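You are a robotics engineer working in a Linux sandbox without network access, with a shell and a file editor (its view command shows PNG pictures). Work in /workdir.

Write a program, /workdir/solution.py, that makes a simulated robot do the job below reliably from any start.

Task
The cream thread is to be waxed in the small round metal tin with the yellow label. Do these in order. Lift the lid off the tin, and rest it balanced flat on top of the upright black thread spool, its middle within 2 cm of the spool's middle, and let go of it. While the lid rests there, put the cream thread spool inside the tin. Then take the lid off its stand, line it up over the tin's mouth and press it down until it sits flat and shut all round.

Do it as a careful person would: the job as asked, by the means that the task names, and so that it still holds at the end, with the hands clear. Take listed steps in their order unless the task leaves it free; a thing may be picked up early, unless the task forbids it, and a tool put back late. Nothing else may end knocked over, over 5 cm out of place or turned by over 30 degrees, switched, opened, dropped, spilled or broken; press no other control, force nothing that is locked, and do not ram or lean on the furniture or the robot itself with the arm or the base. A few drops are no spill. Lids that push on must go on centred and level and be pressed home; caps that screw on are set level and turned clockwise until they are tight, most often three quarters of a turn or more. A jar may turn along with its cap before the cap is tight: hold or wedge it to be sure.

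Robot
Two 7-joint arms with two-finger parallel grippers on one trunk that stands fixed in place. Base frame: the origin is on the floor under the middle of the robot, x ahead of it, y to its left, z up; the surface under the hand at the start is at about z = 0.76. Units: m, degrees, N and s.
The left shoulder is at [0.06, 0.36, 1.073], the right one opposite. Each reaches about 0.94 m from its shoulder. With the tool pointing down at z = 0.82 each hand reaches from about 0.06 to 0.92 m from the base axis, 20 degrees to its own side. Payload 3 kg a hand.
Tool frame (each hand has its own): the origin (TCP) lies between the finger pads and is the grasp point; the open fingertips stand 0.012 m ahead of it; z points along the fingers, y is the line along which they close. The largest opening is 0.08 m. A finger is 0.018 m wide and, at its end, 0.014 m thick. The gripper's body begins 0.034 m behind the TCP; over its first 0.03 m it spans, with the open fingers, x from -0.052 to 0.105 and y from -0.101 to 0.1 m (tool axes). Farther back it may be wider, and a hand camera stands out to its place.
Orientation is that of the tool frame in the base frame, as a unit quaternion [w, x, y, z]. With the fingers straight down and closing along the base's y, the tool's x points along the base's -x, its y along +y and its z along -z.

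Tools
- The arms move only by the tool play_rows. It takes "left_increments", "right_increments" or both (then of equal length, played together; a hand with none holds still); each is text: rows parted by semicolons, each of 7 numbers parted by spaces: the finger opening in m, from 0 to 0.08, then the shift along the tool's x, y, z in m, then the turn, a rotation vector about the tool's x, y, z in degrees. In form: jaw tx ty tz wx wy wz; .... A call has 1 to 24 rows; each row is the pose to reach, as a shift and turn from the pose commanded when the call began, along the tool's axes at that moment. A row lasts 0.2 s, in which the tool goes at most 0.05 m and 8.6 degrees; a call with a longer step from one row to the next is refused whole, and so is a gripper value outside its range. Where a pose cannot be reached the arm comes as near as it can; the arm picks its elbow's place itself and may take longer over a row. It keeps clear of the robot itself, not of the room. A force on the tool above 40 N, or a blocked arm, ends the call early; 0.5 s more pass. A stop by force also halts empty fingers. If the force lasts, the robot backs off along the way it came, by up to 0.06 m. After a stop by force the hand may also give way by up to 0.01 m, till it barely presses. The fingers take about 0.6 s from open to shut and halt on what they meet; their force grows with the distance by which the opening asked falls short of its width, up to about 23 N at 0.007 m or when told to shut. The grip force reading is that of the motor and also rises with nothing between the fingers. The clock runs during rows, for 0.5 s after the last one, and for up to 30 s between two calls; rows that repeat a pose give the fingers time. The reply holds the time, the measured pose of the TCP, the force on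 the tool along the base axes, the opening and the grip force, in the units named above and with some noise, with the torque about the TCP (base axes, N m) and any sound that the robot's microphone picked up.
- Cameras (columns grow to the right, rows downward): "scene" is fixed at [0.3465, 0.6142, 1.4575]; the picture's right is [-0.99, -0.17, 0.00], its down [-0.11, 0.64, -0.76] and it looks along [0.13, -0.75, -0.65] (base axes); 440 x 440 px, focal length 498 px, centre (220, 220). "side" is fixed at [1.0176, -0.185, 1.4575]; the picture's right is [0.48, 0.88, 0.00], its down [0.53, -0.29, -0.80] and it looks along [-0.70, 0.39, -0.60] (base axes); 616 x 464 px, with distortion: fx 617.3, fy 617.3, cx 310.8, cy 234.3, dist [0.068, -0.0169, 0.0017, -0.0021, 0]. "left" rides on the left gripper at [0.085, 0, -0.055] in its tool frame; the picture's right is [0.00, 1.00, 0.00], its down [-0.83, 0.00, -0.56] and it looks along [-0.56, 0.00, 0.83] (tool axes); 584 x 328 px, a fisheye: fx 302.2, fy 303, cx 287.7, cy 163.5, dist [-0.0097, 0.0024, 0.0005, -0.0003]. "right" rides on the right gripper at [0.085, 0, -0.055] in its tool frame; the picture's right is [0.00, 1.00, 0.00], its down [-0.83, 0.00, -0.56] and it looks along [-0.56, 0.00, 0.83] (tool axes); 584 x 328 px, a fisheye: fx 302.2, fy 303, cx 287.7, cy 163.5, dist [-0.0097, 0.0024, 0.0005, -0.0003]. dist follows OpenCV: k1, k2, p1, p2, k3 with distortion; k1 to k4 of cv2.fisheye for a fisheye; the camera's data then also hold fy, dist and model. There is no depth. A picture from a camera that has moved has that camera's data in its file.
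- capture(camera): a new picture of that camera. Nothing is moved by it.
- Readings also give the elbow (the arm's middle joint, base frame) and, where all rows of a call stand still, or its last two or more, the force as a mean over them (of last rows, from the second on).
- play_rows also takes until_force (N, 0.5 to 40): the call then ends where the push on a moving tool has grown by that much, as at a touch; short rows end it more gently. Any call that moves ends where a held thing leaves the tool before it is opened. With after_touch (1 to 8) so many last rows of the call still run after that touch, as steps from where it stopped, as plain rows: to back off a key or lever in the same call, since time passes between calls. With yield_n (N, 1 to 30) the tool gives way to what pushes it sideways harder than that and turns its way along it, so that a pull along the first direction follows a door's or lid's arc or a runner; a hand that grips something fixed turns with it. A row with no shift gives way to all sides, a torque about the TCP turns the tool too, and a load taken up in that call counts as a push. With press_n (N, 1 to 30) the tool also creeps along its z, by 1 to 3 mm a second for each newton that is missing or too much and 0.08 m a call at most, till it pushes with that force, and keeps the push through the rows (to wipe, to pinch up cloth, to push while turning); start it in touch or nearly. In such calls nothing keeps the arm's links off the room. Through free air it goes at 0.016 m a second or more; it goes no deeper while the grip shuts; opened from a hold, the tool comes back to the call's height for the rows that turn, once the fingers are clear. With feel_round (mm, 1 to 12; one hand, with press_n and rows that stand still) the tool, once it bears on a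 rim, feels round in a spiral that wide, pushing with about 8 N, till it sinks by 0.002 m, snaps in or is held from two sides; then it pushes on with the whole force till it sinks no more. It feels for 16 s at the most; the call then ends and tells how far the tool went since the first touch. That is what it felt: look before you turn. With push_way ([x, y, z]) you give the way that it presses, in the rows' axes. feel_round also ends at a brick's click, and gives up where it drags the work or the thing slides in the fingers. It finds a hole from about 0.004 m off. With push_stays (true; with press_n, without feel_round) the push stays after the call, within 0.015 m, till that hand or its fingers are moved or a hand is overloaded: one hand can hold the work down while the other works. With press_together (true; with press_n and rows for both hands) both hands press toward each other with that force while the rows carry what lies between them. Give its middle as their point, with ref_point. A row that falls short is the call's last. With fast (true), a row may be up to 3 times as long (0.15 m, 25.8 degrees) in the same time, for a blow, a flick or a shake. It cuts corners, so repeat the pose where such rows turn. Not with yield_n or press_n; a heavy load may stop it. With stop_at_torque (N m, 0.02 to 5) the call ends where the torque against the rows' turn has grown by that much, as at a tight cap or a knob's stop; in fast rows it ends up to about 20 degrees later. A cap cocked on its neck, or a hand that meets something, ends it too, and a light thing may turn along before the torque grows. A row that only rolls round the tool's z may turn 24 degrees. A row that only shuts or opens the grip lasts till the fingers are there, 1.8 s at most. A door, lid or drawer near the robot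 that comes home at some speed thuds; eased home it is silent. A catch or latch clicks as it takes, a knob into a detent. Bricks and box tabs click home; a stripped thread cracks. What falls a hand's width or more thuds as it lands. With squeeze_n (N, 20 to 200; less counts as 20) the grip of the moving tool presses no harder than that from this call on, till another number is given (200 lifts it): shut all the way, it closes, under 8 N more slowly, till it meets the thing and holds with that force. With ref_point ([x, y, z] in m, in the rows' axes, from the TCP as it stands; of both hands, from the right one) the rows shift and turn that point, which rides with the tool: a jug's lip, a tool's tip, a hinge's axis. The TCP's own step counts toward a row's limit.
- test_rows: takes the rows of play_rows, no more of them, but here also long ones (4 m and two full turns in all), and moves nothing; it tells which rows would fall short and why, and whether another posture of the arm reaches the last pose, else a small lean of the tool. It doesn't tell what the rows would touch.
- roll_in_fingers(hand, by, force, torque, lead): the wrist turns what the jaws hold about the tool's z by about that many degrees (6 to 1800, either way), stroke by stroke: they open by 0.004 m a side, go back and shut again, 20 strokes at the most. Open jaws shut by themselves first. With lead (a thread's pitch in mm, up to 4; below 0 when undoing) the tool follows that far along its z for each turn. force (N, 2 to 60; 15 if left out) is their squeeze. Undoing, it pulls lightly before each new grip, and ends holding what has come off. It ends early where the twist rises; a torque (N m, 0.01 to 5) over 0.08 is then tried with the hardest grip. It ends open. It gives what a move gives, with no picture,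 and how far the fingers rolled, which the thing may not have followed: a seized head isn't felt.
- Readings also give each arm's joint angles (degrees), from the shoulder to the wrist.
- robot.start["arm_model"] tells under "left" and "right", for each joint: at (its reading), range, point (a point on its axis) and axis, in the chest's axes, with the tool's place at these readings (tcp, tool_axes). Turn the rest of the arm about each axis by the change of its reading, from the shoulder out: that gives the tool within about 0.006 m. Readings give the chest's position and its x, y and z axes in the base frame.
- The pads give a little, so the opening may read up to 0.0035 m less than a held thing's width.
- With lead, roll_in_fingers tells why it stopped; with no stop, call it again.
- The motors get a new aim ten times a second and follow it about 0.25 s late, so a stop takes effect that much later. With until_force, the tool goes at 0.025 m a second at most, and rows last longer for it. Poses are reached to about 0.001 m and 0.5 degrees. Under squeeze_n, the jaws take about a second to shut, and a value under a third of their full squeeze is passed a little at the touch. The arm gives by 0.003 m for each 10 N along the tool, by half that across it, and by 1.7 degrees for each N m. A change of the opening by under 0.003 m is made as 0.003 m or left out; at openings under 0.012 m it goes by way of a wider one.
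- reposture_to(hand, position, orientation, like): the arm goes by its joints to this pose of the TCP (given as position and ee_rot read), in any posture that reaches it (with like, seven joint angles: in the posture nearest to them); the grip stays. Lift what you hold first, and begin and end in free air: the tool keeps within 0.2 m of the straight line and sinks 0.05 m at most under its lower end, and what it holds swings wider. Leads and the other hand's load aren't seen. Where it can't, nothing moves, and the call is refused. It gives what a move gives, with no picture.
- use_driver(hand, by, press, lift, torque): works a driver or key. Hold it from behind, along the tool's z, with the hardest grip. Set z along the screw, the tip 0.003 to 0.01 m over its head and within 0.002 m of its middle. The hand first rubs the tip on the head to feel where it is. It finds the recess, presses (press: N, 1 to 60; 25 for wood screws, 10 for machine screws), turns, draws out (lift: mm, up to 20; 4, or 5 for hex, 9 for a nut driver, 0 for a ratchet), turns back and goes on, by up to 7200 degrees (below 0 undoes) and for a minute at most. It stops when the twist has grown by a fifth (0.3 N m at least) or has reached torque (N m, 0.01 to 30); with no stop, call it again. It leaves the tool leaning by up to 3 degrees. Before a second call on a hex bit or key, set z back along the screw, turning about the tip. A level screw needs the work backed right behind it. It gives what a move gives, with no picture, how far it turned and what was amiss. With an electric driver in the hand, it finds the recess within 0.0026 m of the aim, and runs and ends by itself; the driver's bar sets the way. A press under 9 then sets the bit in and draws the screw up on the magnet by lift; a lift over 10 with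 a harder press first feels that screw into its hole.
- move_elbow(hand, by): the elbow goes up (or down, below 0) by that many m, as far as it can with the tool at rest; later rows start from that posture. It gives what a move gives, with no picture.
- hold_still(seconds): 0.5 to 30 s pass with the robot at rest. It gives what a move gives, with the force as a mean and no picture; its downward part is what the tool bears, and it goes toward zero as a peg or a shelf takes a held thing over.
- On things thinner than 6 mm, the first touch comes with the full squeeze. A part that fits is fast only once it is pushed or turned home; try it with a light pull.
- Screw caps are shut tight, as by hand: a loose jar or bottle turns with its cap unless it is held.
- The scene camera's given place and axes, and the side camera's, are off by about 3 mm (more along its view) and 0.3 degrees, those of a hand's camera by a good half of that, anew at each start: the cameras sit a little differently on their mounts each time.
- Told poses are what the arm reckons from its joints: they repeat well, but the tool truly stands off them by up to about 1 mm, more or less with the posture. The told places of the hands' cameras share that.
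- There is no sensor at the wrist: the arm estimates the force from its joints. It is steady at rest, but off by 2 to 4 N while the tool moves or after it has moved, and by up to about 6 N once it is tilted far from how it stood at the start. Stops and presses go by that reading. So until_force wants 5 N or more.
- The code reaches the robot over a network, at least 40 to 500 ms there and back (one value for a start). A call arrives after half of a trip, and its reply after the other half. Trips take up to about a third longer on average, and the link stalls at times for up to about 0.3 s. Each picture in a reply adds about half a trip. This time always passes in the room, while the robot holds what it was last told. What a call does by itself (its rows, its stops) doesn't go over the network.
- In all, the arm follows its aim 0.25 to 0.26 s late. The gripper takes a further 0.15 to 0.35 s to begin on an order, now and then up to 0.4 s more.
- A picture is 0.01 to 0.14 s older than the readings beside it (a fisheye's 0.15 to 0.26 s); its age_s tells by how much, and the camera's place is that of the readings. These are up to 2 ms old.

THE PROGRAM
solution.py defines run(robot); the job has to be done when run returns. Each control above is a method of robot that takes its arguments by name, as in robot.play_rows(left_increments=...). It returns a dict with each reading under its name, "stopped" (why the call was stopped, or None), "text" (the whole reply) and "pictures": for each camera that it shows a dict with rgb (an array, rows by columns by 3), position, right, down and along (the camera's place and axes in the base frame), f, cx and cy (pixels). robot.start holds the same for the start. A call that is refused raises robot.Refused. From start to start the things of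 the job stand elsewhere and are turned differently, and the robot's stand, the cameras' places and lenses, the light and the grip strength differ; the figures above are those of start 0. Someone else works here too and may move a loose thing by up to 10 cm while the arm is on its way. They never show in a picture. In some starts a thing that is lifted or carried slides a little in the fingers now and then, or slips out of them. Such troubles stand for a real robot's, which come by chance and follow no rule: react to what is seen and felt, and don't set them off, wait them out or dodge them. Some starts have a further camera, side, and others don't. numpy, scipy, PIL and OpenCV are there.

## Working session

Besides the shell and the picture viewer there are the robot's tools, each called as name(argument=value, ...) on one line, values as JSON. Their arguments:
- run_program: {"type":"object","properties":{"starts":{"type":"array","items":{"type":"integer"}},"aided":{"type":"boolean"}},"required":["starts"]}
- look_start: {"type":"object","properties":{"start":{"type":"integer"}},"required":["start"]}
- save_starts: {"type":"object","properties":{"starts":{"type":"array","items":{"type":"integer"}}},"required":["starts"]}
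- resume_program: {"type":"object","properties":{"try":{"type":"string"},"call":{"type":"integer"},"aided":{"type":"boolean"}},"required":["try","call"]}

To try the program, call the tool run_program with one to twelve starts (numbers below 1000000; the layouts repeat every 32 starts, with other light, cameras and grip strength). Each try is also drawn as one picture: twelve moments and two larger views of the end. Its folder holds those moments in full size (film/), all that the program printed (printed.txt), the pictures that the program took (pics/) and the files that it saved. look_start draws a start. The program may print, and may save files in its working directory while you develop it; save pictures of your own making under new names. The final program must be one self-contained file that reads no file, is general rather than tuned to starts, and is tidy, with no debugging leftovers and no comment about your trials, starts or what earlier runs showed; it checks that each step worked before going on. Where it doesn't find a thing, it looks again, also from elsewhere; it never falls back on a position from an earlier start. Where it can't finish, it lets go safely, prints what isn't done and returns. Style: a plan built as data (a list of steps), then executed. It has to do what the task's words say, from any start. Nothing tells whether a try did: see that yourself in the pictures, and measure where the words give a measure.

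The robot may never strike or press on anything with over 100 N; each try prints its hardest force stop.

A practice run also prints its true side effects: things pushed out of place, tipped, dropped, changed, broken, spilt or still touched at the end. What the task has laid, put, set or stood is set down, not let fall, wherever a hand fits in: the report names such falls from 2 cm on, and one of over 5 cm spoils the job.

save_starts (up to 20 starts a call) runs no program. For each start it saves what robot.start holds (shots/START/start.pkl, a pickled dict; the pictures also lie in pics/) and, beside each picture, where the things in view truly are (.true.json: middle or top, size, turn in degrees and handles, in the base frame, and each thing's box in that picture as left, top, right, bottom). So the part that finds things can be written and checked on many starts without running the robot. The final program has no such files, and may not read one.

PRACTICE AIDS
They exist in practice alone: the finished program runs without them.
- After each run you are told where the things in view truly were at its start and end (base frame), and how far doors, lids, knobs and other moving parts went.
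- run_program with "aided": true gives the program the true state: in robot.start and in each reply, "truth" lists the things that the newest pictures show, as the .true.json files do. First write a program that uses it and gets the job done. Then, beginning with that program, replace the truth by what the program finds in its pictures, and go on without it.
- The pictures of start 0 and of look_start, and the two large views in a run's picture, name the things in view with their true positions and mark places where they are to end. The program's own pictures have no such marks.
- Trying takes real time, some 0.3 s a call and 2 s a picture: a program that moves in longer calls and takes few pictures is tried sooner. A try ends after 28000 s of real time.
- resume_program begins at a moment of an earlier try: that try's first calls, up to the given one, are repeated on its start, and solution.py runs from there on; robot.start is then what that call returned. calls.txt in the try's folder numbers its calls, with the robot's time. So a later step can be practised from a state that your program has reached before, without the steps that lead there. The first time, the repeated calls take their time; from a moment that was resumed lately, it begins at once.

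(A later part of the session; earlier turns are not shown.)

```bash
cd /workdir && cat src/a_head.py src/b_arm.py src/c_hand.py
```

```text
"""Wax the cream thread: lid onto the black spool, cream spool into the tin, lid pressed back on."""
import itertools
import re
from collections import namedtuple

import cv2
import numpy as np
from scipy.optimize import least_squares
from scipy.spatial.transform import Rotation

# Sizes of the things, in m.
TABLE = 0.76
TIN_R, TIN_H, LIP_R, RIM_R = 0.036, 0.071, 0.0294, 0.0376
LID_R, LID_H, DOT_R = 0.0355, 0.0035, 0.0111
SPOOL_R, SPOOL_H = 0.014, 0.043
SHUT_H = 0.0754
BENCH = ((0.1, 1.05), (-0.55, 0.6))

# Sizes of the gripper, in m.
OPEN, TIP, FINGER_HALF = 0.08, 0.012, 0.009
HANDS = ('left', 'right')
CAMERA = np.array([0.085, 0.0, -0.055])
TRAVEL_Z = 0.95
PARKED = np.array([0.33, 0.5, 1.08])
UP = np.array([0.0, 0.0, 1.0])

Cylinder = namedtuple('Cylinder', 'xy radius top')
Stop = namedtuple('Stop', 'xy tip_z jaw ignoring')
Stance = namedtuple('Stance', 'cost rot q')
POLE = Cylinder(np.zeros(2), 0.035, 2.0)


class Setback(Exception):
    """A step did not work as it should have; `back_to` names an earlier step that has to be done again."""

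    def __init__(self, message, back_to=None):
        super().__init__(message)
        self.back_to = back_to


def at(xy, z):
    return np.array([xy[0], xy[1], z])


def heading(degrees):
    return np.array([np.cos(np.radians(degrees)), np.sin(np.radians(degrees)), 0.0])


def bearing(vector):
    return np.degrees(np.arctan2(vector[1], vector[0]))


def distance(a, b):
    return float(np.hypot(a[0] - b[0], a[1] - b[1]))


def orientation(azimuth, lean=0.0, camera_ahead=False):
    """Fingers leaning from straight down toward the azimuth; the camera trails unless it is put ahead."""
    turn = Rotation.from_euler('ZY', [azimuth, -lean], degrees=True).as_matrix()
    return turn @ np.diag([1.0, -1.0, -1.0] if camera_ahead else [-1.0, 1.0, -1.0])


def pinch_pose(xy, tip_z, rot):
    """The TCP's place that puts the lowest pads over xy and the fingers' lowest edge at tip_z."""
    slope = rot[2, 0]
    pad = rot @ [-np.clip(slope / 0.17, -1, 1) * 0.0055, 0.0, 0.0085]
    return at(np.asarray(xy)[:2] - pad[:2], tip_z - TIP * rot[2, 2] + FINGER_HALF * abs(slope))


def look_pose(target, rot, height, angle):
    """The TCP's place at this height from which the camera sees the target `angle` degrees off the fingers."""
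    ray = rot @ [-np.sin(np.radians(angle)), 0.0, np.cos(np.radians(angle))]
    offset = rot @ CAMERA
    return target - ray * (height + offset[2] - target[2]) / -ray[2] - offset


def tip_height(position, rot):
    return position[2] + TIP * rot[2, 2] - FINGER_HALF * abs(rot[2, 0])


# ---------------------------------------------------------------- arm geometry

def box_points(*spans):
    axes = [np.linspace(low, high, 2 + int((high - low) / 0.012)) for low, high in spans]
    return np.array(list(itertools.product(*axes)))


HAND_BODY = np.vstack([box_points((-0.032, 0.032), (-0.1, 0.1), (-0.1, -0.036)),
                       box_points((-0.052, -0.032), (-0.02, 0.02), (-0.075, -0.036)),
                       box_points((0.032, 0.105), (-0.016, 0.016), (-0.08, -0.04))])


def hand_points(position, rot, jaw):
    """Points that outline the gripper with its fingers and camera."""
    fingers = [(x, side * (jaw / 2 + share * thick), z) for side in (-1, 1) for share in (0, 0.5, 1)
               for x in (-FINGER_HALF, FINGER_HALF)
               for z, thick in ((TIP, 0.014), (0.0, 0.016), (-0.012, 0.021), (-0.024, 0.026))]
    return position + np.vstack([HAND_BODY, fingers]) @ rot.T


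def clearance(points, cylinders, radii=0.0):
    """The least distance from the points (or balls) to upright cylinders; below zero if they overlap."""
    least = 1.0
    for xy, radius, top in cylinders:
        beside = np.hypot(*(points[:, :2] - xy).T) - radius
        above = points[:, 2] - top
        gap = np.where((beside > 0) & (above > 0), np.hypot(beside, above), np.maximum(beside, above))
        least = min(least, float(np.min(gap - radii)))
    return least


class Arm:
    """Kinematics and rough shape of one arm, from the robot's own model."""

    EASY = np.radians([0, 0, 0, 115, 0, 60, -45])
    MOST_BENT = np.radians(161)     # an elbow bent further brings the wrist up against the upper arm

    def __init__(self, start, name):
        model, chest = start['arm_model'][name], np.array(start['chest position'])
        self.zero, self.limits = np.radians(model['at']), np.radians(model['range'])
        self.limits[3, 1] = min(self.limits[3, 1], self.MOST_BENT)
        self.points, self.tcp = np.array(model['point']) + chest, np.array(model['tcp']) + chest
        self.axes = np.array(model['axis']) / np.linalg.norm(model['axis'], axis=1)[:, None]
        self.rot = Rotation.from_matrix(np.array(model['tool_axes']).T).as_matrix()
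        self.base = self.points[0]

    def forward(self, q):
        rot, shift, points, axes = np.eye(3), np.zeros(3), [], []
        turns = Rotation.from_rotvec(self.axes * (q - self.zero)[:, None]).as_matrix()
        for point, axis, turn in zip(self.points, self.axes, turns):
            points.append(rot @ point + shift)
            axes.append(rot @ axis)
            shift, rot = shift + rot @ (point - turn @ point), rot @ turn
        return rot @ self.tcp + shift, rot @ self.rot, np.array(points), np.array(axes)

    def solve(self, position, rot, q):
        """Joint angles near q that give the pose, or None."""
        middle, half = self.limits.mean(1), np.diff(self.limits).ravel() / 2
        for k in range(40):
            tcp, now, points, axes = self.forward(q)
            error = np.r_[position - tcp, 0.3 * Rotation.from_matrix(rot @ now.T).as_rotvec()]
            if k > 8 and np.linalg.norm(error) < 3e-4:
                return q
            jacobian = np.vstack([np.cross(axes, tcp - points).T, 0.3 * axes.T])
            inverse = jacobian.T @ np.linalg.inv(jacobian @ jacobian.T + 1e-4 * np.eye(6))
            ease = -0.3 * ((q - middle) / half) ** 5 * (k < 30)
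            step = inverse @ error + (np.eye(7) - inverse @ jacobian) @ ease
            q = np.clip(q + step * min(1.0, 0.5 / (np.abs(step).max() + 1e-9)), *self.limits.T)
        return None

    def slack(self, q):
        """Degrees to the nearest joint limit; a nearly straight elbow counts as a limit."""
        return np.degrees(min(np.min(q - self.limits[:, 0]), np.min(self.limits[:, 1] - q), q[3] - 0.6))

    def strain(self, q):
        return 0.03 * np.degrees(np.abs(q - self.EASY)[[0, 1, 2, 4, 6]]).sum() + max(0.0, 25 - self.slack(q))

    def posture(self, position, rot):
        """The easiest posture that reaches the pose with the elbow up, or None."""
        wrist = position - 0.207 * rot[:, 2] - self.base
        if np.linalg.norm(wrist) > 0.81:
            return None
        seeds = [self.EASY + np.radians([-bearing(wrist), 0, 0, 0, swing, 0, roll])
                 for swing, roll in ((0, 0), (-60, -70), (60, 70), (-60, 70), (60, -70))]
        found = [self.solve(position, rot, seed) for seed in seeds]
        found = [q for q in found if q is not None and self.slack(q) > 5 and self.forward(q)[2][3, 2] > 1.05]
        return min(found, key=self.strain, default=None)

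    def balls(self, q):
        """Centres and radii of balls that cover the arm from the shoulder to the gripper's flange."""
        tcp, rot, points, axes = self.forward(q)
        shoulder, elbow, wrist, plate = points[1], points[3], points[4], points[4] + 0.08 * axes[5]
        links = [(shoulder, elbow, 0.09), (elbow, wrist, 0.075), ((elbow + wrist) / 2 + 0.06 * axes[5], plate, 0.055),
                 (tcp - 0.13 * rot[:, 2], tcp - 0.25 * rot[:, 2], 0.055)]
        centres = np.vstack([np.linspace(a, b, 6) for a, b, _ in links])
        return centres, np.repeat([radius for _, _, radius in links], 6)


def between(balls, others):
    gaps = np.linalg.norm(balls[0][:, None] - others[0][None], axis=2)
    return float(np.min(gaps - balls[1][:, None] - others[1][None]))


# ---------------------------------------------------------------- moving

class Link:
    """Passes calls to the robot and keeps its newest readings and the sounds that it has heard."""

    def __init__(self, robot):
        self.robot, self.readings, self.sounds = robot, dict(robot.start), []

    def call(self, control, **arguments):
        try:
            reply = getattr(self.robot, control)(**arguments)
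        except self.robot.Refused as refusal:
            raise Setback(f'{control} was refused: {refusal}')
        self.readings.update(reply)
        for line in re.findall(r'heard.*', reply['text']):
            self.sounds += re.findall(r'pop|snap', line)
        return reply


class Hand:
    """One arm with its gripper. It keeps the commanded pose, since rows are counted from there."""

    def __init__(self, link, name):
        self.link, self.name = link, name
        self.arm = Arm(link.robot.start, name)
        self.side = 1 if name == 'left' else -1
        self.jaw, self.parked = OPEN, False
        self.taken_at = None            # where the thing in the fingers came from
        self.way_out = np.zeros(3)      # the shift that frees the fingers from a tight place
        self.mount = None               # correction of the camera's place, once it is measured
        self.adopt_pose()

    def read(self, key):
        return np.array(self.link.readings[f'{self.name}_{key}'])

    @property
    def gap(self):
        return float(self.read('finger_gap'))

    @property
    def joints(self):
        return np.radians(self.read('joint angles'))

    def adopt_pose(self):
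        self.position = self.read('position')
        self.rot = Rotation.from_quat(np.roll(self.read('ee_rot'), -1)).as_matrix()

    def move(self, position=None, rot=None, jaw=None, pace=0.04, dwell=0, **options):
        """Goes straight to a pose, at most `pace` a row. Returns why it stopped early, or None."""
        position = self.position if position is None else np.asarray(position, float)
        rot = self.rot if rot is None else rot
        self.jaw, self.parked = self.jaw if jaw is None else jaw, False
        while True:
            shift = self.rot.T @ (position - self.position)
            turn = Rotation.from_matrix(self.rot.T @ rot).as_rotvec(degrees=True)
            count = int(np.ceil(max(1, np.linalg.norm(shift) / pace - 1e-6, np.linalg.norm(turn) / 8)))
            shares = np.minimum(np.arange(1, count + dwell + 1) / count, 1)[:24]
            rows = '; '.join(' '.join(f'{v:.5f}' for v in (self.jaw, *(s * shift), *(s * turn))) for s in shares)
            stopped = self.link.call('play_rows', **{f'{self.name}_increments': rows}, **options)['stopped']
            if stopped:
                self.adopt_pose()
                return stopped
            self.position = self.position + self.rot @ (shares[-1] * shift)
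            self.rot = self.rot @ Rotation.from_rotvec(shares[-1] * turn, degrees=True).as_matrix()
            if shares[-1] == 1:
                return None

    def go(self, position=None, rot=None, **options):
        """A move that has to arrive."""
        stopped = self.move(position, rot, **options)
        if stopped:
            raise Setback(f'the {self.name} hand was stopped: {stopped}')
        if np.linalg.norm(self.read('position') - self.position) > 0.006:
            self.adopt_pose()
            raise Setback(f'the {self.name} hand fell short of its place')

    def rise(self, height):
        if self.position[2] < height - 0.002:
            self.go(at(self.position, height))

    def land(self, position, sideways=0.0015):
        """Comes down on a place from just above, and anew while the arm settles too far off it."""
        allowance = np.zeros(3)
        for _ in range(5):
            self.go(position + allowance + 0.004 * UP, pace=0.02)
            self.go(position + allowance)
            miss = self.read('position') - position
            if abs(miss[2]) < 0.00035 and np.hypot(*miss[:2]) < sideways:
                return
            allowance = np.clip(allowance - 0.6 * miss, -0.001, 0.001)

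    def touch(self, depth):
        """Feels down by at most `depth`. Returns the height of the fingertips at the touch, or None."""
        stopped = self.move(self.position - depth * UP, pace=0.002, until_force=5)
        return tip_height(self.read('position'), self.rot) if stopped else None

    def set_jaw(self, jaw, **options):
        self.move(jaw=jaw, dwell=3, **options)
        return self.gap

    def swing(self, position, rot, q):
        """Goes by the joints to a pose in free air."""
        self.parked = False
        quaternion = np.roll(Rotation.from_matrix(rot).as_quat(), 1)
        stopped = self.link.call('reposture_to', hand=self.name, position=position.tolist(),
                                 orientation=quaternion.tolist(), like=np.degrees(q).tolist())['stopped']
        self.adopt_pose()
        if stopped or np.linalg.norm(self.position - position) > 0.01:
            raise Setback(f'the {self.name} arm did not get there: {stopped}')

    def park(self):
        if not self.parked:
            self.rise(TRAVEL_Z)
            position, rot = PARKED * [1, self.side, 1], orientation(0)
            self.swing(position, rot, self.arm.posture(position, rot))
            self.parked = True

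    def travel(self, position, rot, q):
        """Goes to a pose in free air with a posture like q, by way of the parking place if it must."""
        self.rise(TRAVEL_Z)
        near = self.arm.solve(position, rot, q)
        q = q if near is None else near
        try:
            self.swing(position, rot, q)
        except Setback:
            self.park()
            self.swing(position, rot, q)
        self.go(position, rot)

    def let_go(self):
        """Puts back what the fingers carry, opens them and draws them out."""
        if self.taken_at is not None and self.gap > 0.015:
            if distance(self.position, self.taken_at) > 0.01:
                self.move(at(self.position, max(self.position[2], self.taken_at[2] + 0.09)))
                self.move(at(self.taken_at, self.position[2]))
            self.move(at(self.position, min(self.position[2], self.taken_at[2] + 0.012)), pace=0.02)
            self.touch(max(0.0, self.position[2] - self.taken_at[2] - 0.001))
        self.taken_at = None
        if self.jaw == 0 and self.gap > 0.015:
            self.set_jaw(min(OPEN, self.gap + 0.012))
        if self.way_out.any():
            self.move(self.position + self.way_out, pace=0.02)
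            self.way_out = np.zeros(3)

    def look(self):
        """A view from the hand's camera, once the arm has settled."""
        self.link.call('hold_still', seconds=0.5)
        return View(self.link.call('capture', camera=self.name)['pictures'][self.name], self.mount)
```

```bash
cd /workdir && cat src/d0_view.py src/d_see.py
```

```text
# ---------------------------------------------------------------- seeing

# Tones are weights on the logarithms of red, green and blue; their differences hold in any light.
WARMTH, YELLOW, LIGHT = np.array([[1, 0, -1], [-1, 2, -1], [1 / 3, 1 / 3, 1 / 3]], np.float32)
SPOKES = np.array([heading(degrees) for degrees in range(0, 360, 6)])
GRID = 0.0015
MOUNT_DOUBT = np.repeat([0.002, 0.003], 3)


class View:
    """A picture from a hand camera, with the geometry to read it in the base frame."""

    def __init__(self, picture, mount):
        self.image = cv2.GaussianBlur(np.float32(picture['rgb']), (0, 0), 0.6) + 3
        self.wood = np.log(np.median(self.image.reshape(-1, 3), axis=0))
        self.focal, self.middle = np.array([picture['f'], picture['fy']]), np.array([picture['cx'], picture['cy']])
        self.dist = picture['dist']
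        self.told = np.array(picture['position']), np.array([picture[key] for key in ('right', 'down', 'along')]).T
        self.remount(np.zeros(6) if mount is None else mount)

    def remount(self, mount):
        """Corrects the told place of the camera by a shift and a turn, both in its own axes."""
        position, axes = self.told
        self.position, self.axes = position + axes @ mount[:3], axes @ Rotation.from_rotvec(mount[3:]).as_matrix()

    def project(self, points):
        local = (points - self.position) @ self.axes
        off_axis = np.hypot(local[..., 0], local[..., 1]) + 1e-9
        angle = np.arctan2(off_axis, local[..., 2])
        bent = angle * np.polyval([*self.dist[::-1], 1], angle ** 2)
        return local[..., :2] * (bent / off_axis)[..., None] * self.focal + self.middle

    def on_level(self, point, z):
        """Where the line of sight through the point meets the level z."""
        return self.position + (point - self.position) * (z - self.position[2]) / (point[2] - self.position[2])

    def slant(self, point):
        """The angle of the line of sight to the point from straight down."""
        return np.degrees(np.arctan2(distance(point, self.position), self.position[2] - point[2]))

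    def blur(self, point):
        """How far an edge that is seen at this point may be off."""
        return 0.0003 + 0.003 * np.linalg.norm(point - self.position)

    def shows(self, points, above_fingers=False):
        height, width = self.image.shape[:2]
        last_row = self.middle[1] + 0.27 * self.focal[1] if above_fingers else height - 1
        pixels = self.project(points)
        return np.all((pixels >= 0) & (pixels <= [width - 1, last_row]), axis=-1)

    def colours(self, points):
        """The logarithms of the colours seen toward a table of points; the wood's outside the picture."""
        pixels = np.float32(self.project(points))
        return np.log(cv2.remap(self.image, pixels, None, cv2.INTER_LINEAR, borderValue=np.exp(self.wood).tolist()))

    def colour(self, points):
        return np.median(self.colours(points).reshape(-1, 3), axis=0)

    def chart(self, z):
        """The bench at the level z as if seen from straight above: a grid of points and their colours."""
        reach = np.clip(2 * (self.position[2] - z), 0.16, 0.5)
        spans = [np.arange(max(low, middle - reach), min(high, middle + reach), GRID)
                 for (low, high), middle in zip(BENCH, self.position)]
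        points = np.stack(np.meshgrid(*spans, [z], indexing='ij'), axis=-1)[:, :, 0]
        return points, self.colours(points)

    def edge(self, centre, radius, reach, tone, step):
        """A point on each spoke of a round edge near this radius, and whether the tone falls by `step` there."""
        width, pitch = 8, max(0.0002, 0.0008 * np.linalg.norm(centre - self.position))
        count = int(reach / pitch) + width
        points = ring(centre, radius - count * pitch, radius + count * pitch, 2 * count + 1)
        kernel = np.sign(np.arange(width, -width - 1, -1))[None] * np.hanning(2 * width + 3)[1:-1]
        colours, kernel = self.colours(points), 2 * kernel / np.abs(kernel).sum()
        fall = cv2.filter2D(colours @ tone, -1, kernel)[:, width:-width]
        change = np.linalg.norm(cv2.filter2D(np.exp(colours), -1, kernel), axis=2)[:, width:-width]
        strongest = np.argmax(change * (fall > 0.6 * fall.max(1, keepdims=True)), axis=1)
        found = points[np.arange(len(points)), strongest + width]
        return found, (fall.max(1) > step) & self.shows(found)


def ring(centre, inner, outer, steps=5):
    return centre + SPOKES[:, None] * np.linspace(inner, outer, steps)[None, :, None]


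def around(chart, inner, outer):
    """The mean of a chart over a ring around each of its points."""
    offsets = GRID * np.arange(-int(outer / GRID), int(outer / GRID) + 1)
    radii = np.hypot(*np.meshgrid(offsets, offsets))
    kernel = np.float32((radii >= inner) & (radii <= outer))
    return cv2.filter2D(np.float32(chart), -1, kernel / kernel.sum())


def peaks(view, points, score, least, count):
    """The best few local peaks of a score over a chart."""
    found = (score > least) & (score == cv2.dilate(score, np.ones((15, 15))))
    ranked = points[found][np.argsort(-score[found])]
    return [point for point in ranked if view.slant(point) < 72][:count]


def fit_circle(points, radii, centre, slack, stiffness=1e-5):
    """Centre and scale of the circles of these radii that most points lie on, and how many points do."""
    def misses(guess):
        return np.r_[np.hypot(*(points[:, :2] - guess[:2]).T) - guess[2] * radii, 0.0]

    def cost(guess):
        return np.r_[np.arctan(misses(guess) / width) * width, stiffness * (guess[2] - 1)]

    guess = np.r_[centre[:2], 1.0]
    for width in (4 * slack, slack):
        guess = least_squares(cost, guess, x_scale=[0.001, 0.001, 0.05]).x
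    return at(guess, centre[2]), guess[2], np.sum(np.abs(misses(guess)[:-1]) < slack)


def measure_dot(view, centre):
    """The middle of the lid's yellow dot near this point, its height told by its size; or None."""
    for reach in (0.006, 0.005, 0.002):
        points, sharp = view.edge(centre, DOT_R, reach, WARMTH + YELLOW, 0.15)
        centre, scale, count = fit_circle(points[sharp], DOT_R, centre, view.blur(centre))
        if not 0.5 < scale < 2:
            return None
        centre = view.position + (centre - view.position) / scale
    dot, metal = view.colour(ring(centre, 0, 0.007)), ring(centre, 0.014, 0.028)
    framed = np.mean((dot - view.colours(metal)) @ WARMTH > 0.2)
    return centre if count >= 44 and framed > 0.8 and 0.2 < (dot - view.colour(metal)) @ YELLOW < 0.8 else None


def measure_mouth(view, centre):
    """The middle of the open tin's mouth near this point, from its near lip and its far rim; or None."""
    near = SPOKES @ heading(bearing(view.position - centre))
    for reach in (0.005, 0.003, 0.0015):
        lip, on_lip = view.edge(centre, LIP_R, reach, WARMTH, 0.12)
        rim, on_rim = view.edge(centre, RIM_R, reach, -WARMTH, 0.08)
        lip, rim = lip[on_lip & (near > -0.1)], rim[on_rim & (near < 0.4)]
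        radii = np.repeat([LIP_R, RIM_R], [len(lip), len(rim)])
        centre, _, count = fit_circle(np.vstack([lip, rim]), radii, centre, view.blur(centre), stiffness=0.3)
    wax = view.colour(ring(centre, 0.012, 0.024)) - view.colour(ring(centre, 0.031, 0.035))
    return centre if count >= 36 and wax @ WARMTH > 0.25 and wax @ YELLOW > 0.18 else None


def measure_spool(view, centre):
    """The name and the middle of the top of an upright spool near this point; or None."""
    pale = (view.wood - view.colour(ring(centre, 0.006, 0.011))) @ WARMTH > 0.25
    for reach in (0.004, 0.002) if pale else ():
        points, sharp = view.edge(centre, SPOOL_R, reach, LIGHT - WARMTH, 0.12)
        centre, scale, count = fit_circle(points[sharp], SPOOL_R, centre, view.blur(centre))
    if pale and (count < 44 or not 0.92 < scale < 1.12):
        return None
    toward, top = bearing(view.position - centre), ring(centre, 0.006, 0.011)
    side = np.array([[centre + 0.011 * heading(toward + turn) - depth * UP for turn in range(-24, 25, 12)]
                     for depth in np.linspace(0.018, 0.027, 5)])
    flange = view.colour(top)
    thread = view.colour(side) - flange
    hole = np.percentile((view.colours(ring(centre, 0, 0.002)) - flange) @ LIGHT, 20)
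    uneven = np.ptp(np.percentile(view.colours(top) @ LIGHT, [5, 95]))
    if hole > -0.25 or uneven > 0.4 or not 15 < view.slant(centre) < 63 or not view.shows(side, True).all():
        return None
    depth = thread @ LIGHT + 0.5 * hole
    if not pale:
        return ('brown', centre) if depth < -1.5 and thread @ LIGHT < -0.8 else None
    if depth < -2.12:
        return 'black', centre
    return ('cream', centre) if thread @ YELLOW > 0.02 else None


def find_spools(view, table):
    points, colours = view.chart(table + SPOOL_H)
    light, warmth = colours @ LIGHT, np.minimum(colours @ WARMTH, view.wood @ WARMTH)
    flange = around(light, 0.005, 0.011)
    uneven = np.sqrt(np.maximum(around(light ** 2, 0.005, 0.011) - flange ** 2, 0))
    holed = np.minimum(flange - around(light, 0, 0.002), 0.6) - 2 * uneven
    pale = np.maximum(around(warmth, 0.017, 0.022) - around(warmth, 0.005, 0.011), 0)
    spools = filter(None, [measure_spool(view, point) for point in peaks(view, points, holed + pale, 0.15, 8)])
    return dict(sorted(spools, key=lambda spool: -distance(spool[1], view.position)))


def find_dot(view, level):
    """The middle of the lid's top, if the lid lies at about this level or somewhat lower; or None."""
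    points, colours = view.chart(level)
    waxy = colours @ (WARMTH + YELLOW)
    score = around(waxy, 0, 0.007) - around(waxy, 0.015, 0.023)
    dots = (measure_dot(view, point) for point in peaks(view, points, score, 0.3, 5))
    return next((dot for dot in dots if dot is not None), None)


def find_mouth(view, table):
    points, colours = view.chart(table + TIN_H)
    waxy = colours @ (WARMTH + YELLOW)
    score = around(waxy, 0.012, 0.025) - around(waxy, 0.031, 0.036)
    mouths = (measure_mouth(view, point) for point in peaks(view, points, score, 0.3, 3))
    return next((mouth for mouth in mouths if mouth is not None), None)


def find_things(view, table):
    """The middles of the tops of the job's things that stand in the view, by name."""
    things = find_spools(view, table)
    dot, mouth = find_dot(view, table + SPOOL_H + 0.01), find_mouth(view, table)
    if dot is not None and view.slant(dot) < 63:
        level = min(table + np.array([LID_H, SPOOL_H + LID_H, SHUT_H]), key=lambda z: abs(z - dot[2]))
        if dot[2] < level + 0.022:
            things['lid'] = view.on_level(dot, level)
            if level > table + TIN_H:
                things['tin'] = at(things['lid'], table + TIN_H)
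    if mouth is not None:
        things['tin'] = mouth
    return things


def fit_mount(sightings):
    """The correction of the camera's place that makes the sightings (view, point) of one thing agree."""
    sights = [(point - view.position) @ view.axes for view, point in sightings]
    level = sightings[0][1][2]

    def misses(mount):
        points = []
        for (view, _), sight in zip(sightings, sights):
            view.remount(mount)
            points.append(view.on_level(view.position + view.axes @ sight, level))
        return np.r_[(points - np.mean(points, axis=0)).ravel() / 0.0003, mount / MOUNT_DOUBT]

    return least_squares(misses, np.zeros(6), loss='soft_l1', f_scale=2, x_scale=MOUNT_DOUBT).x
```

```bash
cd /workdir && cat src/e_job.py; cat dev/logger.py; cat dbuild.sh lg.sh
```

```text
# ---------------------------------------------------------------- the job

class Job:
    """What is known of the things, and the steps that work on them."""

    def __init__(self, robot):
        readings = dict(robot.start)
        self.hands = [Hand(robot, name, readings) for name in HANDS]
        self.places = {}        # the middle of each thing's top, by name
        self.table = TABLE
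        self.gauge = None       # the hand and orientation that felt the shut lid, and the height felt
        self.lid_fast = True
        self.loaded = False

    # ------------------------------------------------------------ looking

    def observe(self, hand):
        """Takes a picture with the hand's camera and notes the things in it. Returns their names."""
        seen = find_things(View(hand.picture(), hand), self.table)
        self.places.update(seen)
        return set(seen)

    def search(self, *names):
        """Sweeps the bench with the hand cameras until the named things have been seen."""
        for stations in SWEEPS:
            for hand in self.hands:
                for x, y, z, azimuth in stations:
                    if all(name in self.places for name in names):
                        return
                    position, rot = np.array([x, hand.side * y, z]), orientation(hand.side * azimuth, -12)
                    q = hand.arm.posture(position, rot)
                    if q is not None:
                        self.take_turn(hand).travel(position, rot, q)
                        self.observe(hand)
        missing = [name for name in names if name not in self.places]
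        if missing:
            raise Setback(f'not found: {", ".join(missing)}')

    def sight(self, hand, name, within=0.02):
        """Where the thing is now, from one picture; it is a setback if it is not about where it was."""
        before = self.places.pop(name)
        if name not in self.observe(hand):
            raise Setback(f'the {name} is no longer where it was')
        if np.linalg.norm(self.places[name] - before) > within:
            raise Setback(f'the {name} has moved')
        return self.places[name]

    def lid_is_on(self, name):
        lid, stand = self.places['lid'], self.places[name]
        return distance(lid, stand) < (TIN_R if name == 'tin' else SPOOL_R) and abs(lid[2] - stand[2] - 0.004) < 0.012

    # ------------------------------------------------------------ choosing how to reach

    def obstacles(self, ignoring=()):
        radii = {'tin': TIN_R, 'lid': LID_R}
        return [Cylinder(place[:2], radii.get(name, SPOOL_R), place[2])
                for name, place in self.places.items() if name not in ignoring]

    def carry_height(self, rot):
        """The TCP's height at which the whole hand passes over the tin."""
        return self.table + SHUT_H + 0.014 - hand_points(np.zeros(3), rot, OPEN)[:, 2].min()

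    def stance(self, hand, lean, stop, before):
        """The best orientation for a grip at this stop; it follows on from the stance before, if there is one."""
        options, obstacles = [], self.obstacles(stop.ignoring)
        for azimuth in range(-165, 181, 15):
            rot = orientation(azimuth, lean)
            position = pinch_pose(stop.xy, stop.tip_z, rot)
            points = hand_points(position, rot, stop.jaw)
            room = min(clearance(points, obstacles), points[:len(HAND_BODY), 2].min() - self.table)
            turn = 0 if before is None else np.degrees(Rotation.from_matrix(before.rot.T @ rot).magnitude())
            if room > 0.003 and turn < 100:
                options.append((1500 * max(0.0, 0.015 - room) + 0.08 * abs(azimuth) + 0.03 * turn, position, rot))
        for cost, position, rot in sorted(options, key=lambda option: option[0]):
            q = hand.arm.posture(position, rot) if before is None else hand.arm.solve(position, rot, before.q)
            if q is None or hand.arm.slack(q) < 8:
                continue
            over = look_pose(at(stop.xy, stop.tip_z), rot, stop.tip_z + 0.08, 22)
            if all(hand.arm.solve(place, rot, q) is not None for place in (over, at(position, TRAVEL_Z))):
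                return Stance(cost + hand.arm.strain(q), rot, q)
        return None

    def reach(self, *stops):
        """The hand and its stance at each stop, with one lean for all so that a carried thing stays level."""
        options = []
        for lean, hand in itertools.product((0, 14, 25, 34), self.hands):
            if any(cost < lean for cost, _, _ in options):
                break
            stances = []
            for stop in stops:
                stances.append(self.stance(hand, lean, stop, stances[-1] if stances else None))
                if stances[-1] is None:
                    break
            else:
                cost = np.mean([stance.cost for stance in stances]) + lean + 4 * (hand.mount is None)
                options.append((cost, hand, stances))
        if not options:
            raise Setback('neither hand can reach there')
        return min(options, key=lambda option: option[0])[1:]

    def take_turn(self, hand):
        """Parks the other hand, so that this one has the bench to itself."""
        for other in self.hands:
            if other is not hand:
                other.park()
        return hand

    def approach(self, hand, stance, name, jaw):
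        """Comes over a thing, looking from high up and again from close by. Returns its place."""
        hand.jaw = jaw
        self.take_turn(hand).travel(at(self.places[name], TRAVEL_Z), stance.rot, stance.q)
        place = self.sight(hand, name, 0.03)
        hand.go(look_pose(place, stance.rot, max(self.carry_height(stance.rot), place[2] + 0.06), 38))
        return self.sight(hand, name)

    # ------------------------------------------------------------ the lid

    def lid_stop(self, name):
        """Where the fingertips are when they hold the lid on the tin or on the black spool."""
        depth = {'tin': SHUT_H - 0.0038, 'black': SPOOL_H + LID_H - 0.007}[name]
        return Stop(self.places[name][:2], self.table + depth, OPEN, ('lid', name))

    def gauge_tin(self):
        """Feels the height of the shut lid: the measure for all grips, and for the lid when it is back."""
        self.search('lid', 'tin', 'black', 'cream')
        hand, stances = self.reach(self.lid_stop('tin'), self.lid_stop('black'))
        self.approach(hand, stances[0], 'lid', 0.0)
        height = self.feel_lid(hand, 0.012)
        self.table = height - SHUT_H
        self.gauge = hand, stances[0], height
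        self.calibrate(hand, height)

    def feel_lid(self, hand, margin):
        expected = self.table + SHUT_H
        hand.go(pinch_pose(self.places['lid'], expected + margin + 0.003, hand.rot))
        height = hand.touch(2 * margin + 0.003)
        hand.go(hand.position + 0.02 * UP)
        if height is None:
            del self.places['lid']
            raise Setback('the fingers did not meet the lid')
        return height

    def calibrate(self, hand, height):
        """Measures how the camera sits on the hand, from several views of the lid's yellow spot."""
        rot, spot, views = hand.rot, at(self.places['lid'], height), []
        hand.set_jaw(OPEN)
        for roll, above, angle in ((0, 0.03, 50), (-40, 0.06, 40), (-40, 0.11, 22), (40, 0.11, 22), (40, 0.04, 46)):
            turned = rot @ Rotation.from_euler('z', roll, degrees=True).as_matrix()
            position = look_pose(spot, turned, self.carry_height(turned) + above - 0.02, angle)
            q = hand.arm.solve(position, turned, hand.joints)
            if q is not None and hand.arm.slack(q) > 3:
                hand.go(position, turned)
                views.append(View(hand.picture(), hand))
        hand.go(at(spot, hand.position[2]), rot)
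        hand.mount = fit_mount(views, spot)

    def hold_plan(self):
        """Which hand holds the tin from which side, while the other pinches the lid from the opposite side."""
        tin, options = self.places['tin'], []
        obstacles = self.obstacles(('tin', 'lid'))
        for (holder, puller), azimuth in itertools.product((self.hands, self.hands[::-1]), range(-135, 136, 15)):
            toward = heading(azimuth)
            hold_rot, pull_rot = orientation(azimuth, 63, camera_ahead=True), orientation(azimuth + 180, 42)
            hold = at(tin - 0.008 * toward, self.table + 0.061)
            pull = pinch_pose(tin, self.table + TIN_H, pull_rot)
            room = min(clearance(hand_points(*pose, OPEN), obstacles) for pose in
                       ((hold, hold_rot), (hold - 0.025 * toward, hold_rot), (hold - 0.05 * toward, hold_rot),
                        (pull, pull_rot)))
            postures = [holder.arm.posture(hold, hold_rot), puller.arm.posture(pull, pull_rot)] if room > 0.003 else []
            if not postures or any(q is None for q in postures):
                continue
            balls = [hand.arm.balls(q) for hand, q in zip((holder, puller), postures)]
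            space = min(between(*balls), *(clearance(centres, [POLE], radii) for centres, radii in balls))
            if space > 0.02:
                cost = (holder.arm.strain(postures[0]) + puller.arm.strain(postures[1]) + 200 * max(0.0, 0.08 - space)
                        + 1500 * max(0.0, 0.012 - room) + 30 * max(0.0, 0.2 - toward[0]))
                options.append((cost, holder, puller, toward, Stance(0, hold_rot, postures[0]),
                                Stance(0, pull_rot, postures[1])))
        if not options:
            raise Setback('there is no room to hold the tin')
        return min(options, key=lambda option: option[0])[1:]

    def loosen_lid(self):
        """One hand holds the tin down while the other pulls the lid out of its seat and leaves it lying on it."""
        self.search('lid', 'tin')
        holder, puller, toward, holding, pulling = self.hold_plan()
        tin = self.places['lid']
        hold = at(tin - 0.008 * toward, self.table + 0.061)
        holder.jaw = puller.jaw = OPEN
        self.take_turn(holder).travel(at(hold - 0.05 * toward, TRAVEL_Z + 0.01), holding.rot, holding.q)
        self.sight(holder, 'lid')
        holder.go(hold - 0.05 * toward + 0.05 * UP)
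        self.sight(holder, 'lid', 0.012)
        holder.go(hold - 0.045 * toward, until_force=10)
        self.sight(holder, 'lid', 0.012)
        holder.way_out = -0.05 * toward
        holder.go(hold, pace=0.005, until_force=10)
        if not 0.068 < holder.set_jaw(0.0, squeeze_n=200) < 0.075:
            raise Setback('the tin is not in the grip')

        over = pinch_pose(tin, self.table + SHUT_H + 0.008, pulling.rot)
        puller.travel(at(over + 0.09 * toward, TRAVEL_Z + 0.01), pulling.rot, pulling.q)
        puller.way_out = 0.07 * toward + 0.07 * UP
        puller.go(over + 0.015 * (toward + UP), jaw=0.045)
        puller.go(over)
        top = puller.touch(0.014)
        if top is None:
            raise Setback('the fingers did not meet the lid')
        puller.go(puller.position + 0.005 * UP)
        puller.set_jaw(OPEN)
        puller.land(pinch_pose(tin, top - 0.0038, pulling.rot))
        puller.heard = ''
        puller.set_jaw(0.0, squeeze_n=200)
        puller.move(puller.position + 0.007 * UP, pace=0.0015, dwell=2)
        popped = 'pop' in puller.heard
        if puller.gap > 0.06:
            puller.move(puller.position - 0.003 * UP)
        puller.set_jaw(OPEN)
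        puller.go(puller.position + 0.012 * UP)
        for hand in (puller, holder):
            hand.let_go()
            hand.park()
        if not popped:
            raise Setback('the lid did not come loose')
        self.lid_fast = False

    def take_lid(self, target):
        """Grips the lid where it lies and lifts it. Returns the hand and its stance for the target."""
        self.search('lid', 'tin', 'black')
        stand = next((name for name in ('tin', 'black') if self.lid_is_on(name)), None)
        if stand:
            stop = self.lid_stop(stand)._replace(xy=self.places['lid'][:2])
        else:
            stop = Stop(self.places['lid'][:2], max(self.table, self.places['lid'][2] - 0.007), OPEN, ('lid',))
        hand, (taking, laying) = self.reach(stop, self.lid_stop(target))
        lid = self.approach(hand, taking, 'lid', OPEN)
        hand.go(pinch_pose(lid, hand.position[2] - TIP, hand.rot))
        hand.way_out = 0.05 * UP
        hand.go(pinch_pose(lid, stop.tip_z + 0.012, hand.rot))
        tip_z = stop.tip_z
        if not stand and stop.tip_z < self.table + 0.005:
            tip_z = (hand.touch(0.018) or tip_z) + 0.0003
        hand.land(pinch_pose(lid, tip_z, hand.rot))
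        gap = hand.set_jaw(0.0, squeeze_n=20)
        if gap > 0.0703 and stand == 'tin':
            hand.set_jaw(OPEN)
            hand.land(pinch_pose(lid, tip_z + 0.001, hand.rot))
            gap = hand.set_jaw(0.0)
        if not 0.066 < gap < 0.0706:
            raise Setback('the lid is not in the grip')
        hand.taken_at, hand.way_out = hand.position, np.zeros(3)
        del self.places['lid']
        self.carry(hand, at(hand.position, self.carry_height(hand.rot)))
        return hand, laying

    def carry(self, hand, position, rot=None, **options):
        width = hand.gap
        stopped = hand.move(position, rot, **options)
        if hand.gap < width - 0.003:
            raise Setback('what the fingers carried has slipped out')
        if stopped:
            raise Setback(f'the carry was stopped: {stopped}')

    def lid_offset(self, hand):
        """From the TCP to the middle of the lid's top, as seen in the fingers."""
        if 'lid' not in self.places or np.linalg.norm(self.places['lid'] - hand.read('position')) > 0.025:
            raise Setback('the lid does not show in the fingers')
        return self.places.pop('lid') - hand.read('position')

    def rest_lid(self):
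        """Lays the lid flat on the black spool."""
        hand, laying = self.take_lid('black')
        self.carry(hand, look_pose(self.places['black'], laying.rot, self.carry_height(laying.rot), 24), laying.rot)
        spool = self.sight(hand, 'black', 0.03)
        rest = spool + LID_H * UP - self.lid_offset(hand)
        self.carry(hand, at(rest, hand.position[2]))
        self.carry(hand, rest + 0.008 * UP)
        if hand.touch(0.014) is None or hand.gap < 0.066:
            raise Setback('the lid did not come down on the black spool')
        hand.taken_at, hand.way_out = None, 0.03 * UP
        hand.go(hand.position + 0.001 * UP)
        hand.let_go()
        self.places['lid'] = spool + LID_H * UP
        hand.go(look_pose(self.places['lid'], hand.rot, self.carry_height(hand.rot) + 0.02, 38))
        self.sight(hand, 'lid', 0.009)

    def load_tin(self):
        """Stands the cream spool in the open tin."""
        self.search('cream', 'tin', 'lid', 'black')
        tin_top = self.table + TIN_H
        taking = Stop(self.places['cream'][:2], self.places['cream'][2] - 0.01, 0.052, ('cream',))
        hand, (taking, lowering) = self.reach(taking, Stop(self.places['tin'][:2], tin_top - 0.02, 0.03, ('tin',)))
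        spool = self.approach(hand, taking, 'cream', 0.052)
        hand.go(pinch_pose(spool, hand.position[2] - TIP, hand.rot))
        hand.way_out = 0.05 * UP
        hand.go(pinch_pose(spool, spool[2] + 0.008, hand.rot))
        hand.go(pinch_pose(spool, spool[2] - 0.01, hand.rot), pace=0.005, until_force=8)
        if not 0.022 < hand.set_jaw(0.0, squeeze_n=20) < 0.03:
            raise Setback('the cream spool is not in the grip')
        hand.taken_at, hand.way_out = hand.position, np.zeros(3)
        height = hand.position[2] + TIN_H + 0.015
        del self.places['cream']
        self.carry(hand, at(hand.position, height))
        self.carry(hand, look_pose(self.places['tin'], lowering.rot, height, 27), lowering.rot)
        tin = self.sight(hand, 'tin', 0.03)
        self.places.pop('cream', None)
        inside = pinch_pose(tin, tin_top - 0.0195, hand.rot)
        self.carry(hand, at(inside, height))
        self.carry(hand, inside + 0.02 * UP, pace=0.02)
        hand.move(inside, pace=0.004, until_force=6)
        if tip_height(hand.position, hand.rot) > tin_top - 0.012:
            raise Setback('the cream spool does not go into the tin')
        hand.taken_at = None
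        hand.set_jaw(hand.gap + 0.005)
        hand.go(at(inside, height), pace=0.02)
        self.loaded = True
        if hand.set_jaw(0.0) > 0.005:
            raise Setback('the cream spool has stayed in the fingers')

    def lay_lid(self):
        """Lays the lid on the tin's mouth, centred and without pressing it."""
        hand, laying = self.take_lid('tin')
        height = self.carry_height(laying.rot) + 0.02
        self.carry(hand, look_pose(self.places['tin'], laying.rot, height, 28), laying.rot)
        tin = self.sight(hand, 'tin', 0.03)
        rest = at(tin, self.table + SHUT_H + 0.002) - self.lid_offset(hand)
        rest[2] = max(rest[2], pinch_pose(tin, self.table + TIN_H + 0.001, hand.rot)[2])
        self.carry(hand, at(rest, height))
        hand.land(rest, sideways=0.0007)
        if hand.gap < 0.066:
            raise Setback('what the fingers carried has slipped out')
        hand.taken_at, hand.way_out = None, 0.02 * UP
        hand.let_go()
        self.places['lid'] = at(tin, self.table + SHUT_H)
        hand.go(look_pose(self.places['lid'], hand.rot, height, 38))
        if distance(self.sight(hand, 'lid'), tin) > 0.0022:
            raise Setback('the lid lies off centre')

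    def press_lid(self):
        """Drives the lid home with one firm push in its middle, and feels that it sits as low as it did."""
        self.search('lid', 'tin')
        hand, stance, shut = self.gauge
        lid = self.approach(hand, stance, 'lid', 0.0)
        hand.go(pinch_pose(lid, shut + 0.012, hand.rot), dwell=2)
        hand.heard = ''
        hand.move(pinch_pose(lid, shut - 0.006, hand.rot), pace=0.009, dwell=3)
        hand.go(at(hand.position, hand.position[2] + 0.018))
        self.lid_fast = 'snap' in hand.heard
        if not self.lid_fast:
            raise Setback('the lid did not snap shut', back_to='lay the lid on the tin')
        if self.feel_lid(hand, 0.004) > shut + 0.0006:
            raise Setback('the lid has caught without going home', back_to='lay the lid on the tin')

    def clear_hands(self):
        for hand in sorted(self.hands, key=lambda hand: -hand.position[2]):
            hand.let_go()
            hand.park()


Step = namedtuple('Step', 'name action')

PLAN = [
    Step('find and gauge the tin', Job.gauge_tin),
    Step('pull the lid loose', Job.loosen_lid),
    Step('rest the lid on the black spool', Job.rest_lid),
    Step('put the cream spool in the tin', Job.load_tin),
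    Step('lay the lid on the tin', Job.lay_lid),
    Step('press the lid shut', Job.press_lid),
    Step('take the hands away', Job.clear_hands),
]
TRIES = 4


def run(robot):
    job = Job(robot)
    names = [step.name for step in PLAN]
    setbacks, index = dict.fromkeys(names, 0), 0
    while index < len(PLAN):
        step = PLAN[index]
        try:
            step.action(job)
            print(f'done: {step.name}')
            index += 1
        except Setback as setback:
            print(f'{step.name}: {setback}')
            for hand in sorted(job.hands, key=lambda hand: -hand.position[2]):
                hand.let_go()
            setbacks[step.name] += 1
            if setbacks[step.name] >= TRIES:
                print('not done: ' + '; '.join(names[index:]))
                job.clear_hands()
                return
            index = names.index(setback.back_to or step.name)

import json,sys as _sys
LOG=open('log.txt','w'); REC=open('rec.jsonl','w'); IDS={}
def print(*a): LOG.write(' '.join(str(v) for v in a)+'\n'); LOG.flush()
np.set_printoptions(precision=4,suppress=True,linewidth=200)
def _ident(truth):
    out={}; sp=[t for t in truth if t['name']=='thread spool']
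    if not IDS:
        IDS.update(zip(('black','cream'),sp))
    for t in truth:
        if t['name']=='lid': out['lid']=t
        if t['name']=='small wax polish tin': out['tin']=t
    rest=[]
    for t in sp:
        k=[k for k in IDS if k not in out and np.linalg.norm(np.array(IDS[k]['centre'])-t['centre'])<0.006]
        if k: out[k[0]]=IDS[k[0]]=t
        else: rest.append(t)
    for t in rest:
        if 'brown' not in IDS and t['yaw']==-90: out['brown']=IDS['brown']=t; continue
        k=[k for k in ('cream','black') if k not in out]
        if k:
            k=min(k,key=lambda k:abs((IDS[k]['yaw']-t['yaw']+180)%360-180)*0.002+np.linalg.norm(np.array(IDS[k]['centre'])-t['centre'])); out[k]=IDS[k]=t
    return out
def _picture(self):
    if not IDS and self.robot.start.get('truth'): _ident(self.robot.start['truth'])
    r=self.robot.capture(camera=self.name); p=r['pictures'][self.name]
    p['truth']=_ident(r['truth']) if r.get('truth') else {}
    f=_sys._getframe(1); tags=[]
    while f and f.f_code.co_name!='run': tags.append(f.f_code.co_name); f=f.f_back
    REC.write(json.dumps(dict(hand=self.name,cam=[float(v) for v in p['position']],tags=tags,t=self.readings['clock'],gap=self.gap,jaw=self.jaw,pos=self.read('position').tolist(),rot=self.rot.tolist(),mount=None if self.mount is None else list(self.mount),carry=self.taken_at is not None,
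        truth={k:{a:t.get(a) for a in ('centre','tilt','yaw','box','foot_top_z')} for k,t in p['truth'].items()}))+'\n'); REC.flush()
    return p
Hand.picture=_picture
def _wrap(cls,name,show):
    f=getattr(cls,name)
    def g(self,*a,**k):
        r=f(self,*a,**k); print('   ',name,show(self,a,r)); return r
    setattr(cls,name,g)
def _azl(R): return (round(bearing(-R[:,0])),round(np.degrees(np.arccos(min(1,-R[2,2])))))
_wrap(Job,'reach',lambda s,a,r:(r[0].name,[(_azl(x.rot),round(x.cost)) for x in r[1]],'t=%.0f'%r[0].readings['clock']))
_wrap(Job,'hold_plan',lambda s,a,r:(r[0].name,round(bearing(r[2]))))
_wrap(Hand,'touch',lambda s,a,r:r and round(r,4))
_wrap(Hand,'set_jaw',lambda s,a,r:(a,r,s.heard))
_wrap(Job,'lid_offset',lambda s,a,r:r)
cat src/a_head.py src/b_arm.py src/c_hand.py src/d0_view.py ${1:-src/d_see.py} src/e_job.py dev/logger.py $2 > solution.py
n=${1:-$(ls -d runs/* | tail -1 | sed 's/runs\///;s/_.*//')}; for d in runs/${n}_*; do echo "== $d"; grep -vE "${2:-^    }" $d/log.txt | sed 's/^done: .*/./' | tr '\n' ' ' | sed 's/  */ /g'; echo; tail -3 $d/printed.txt; done
```

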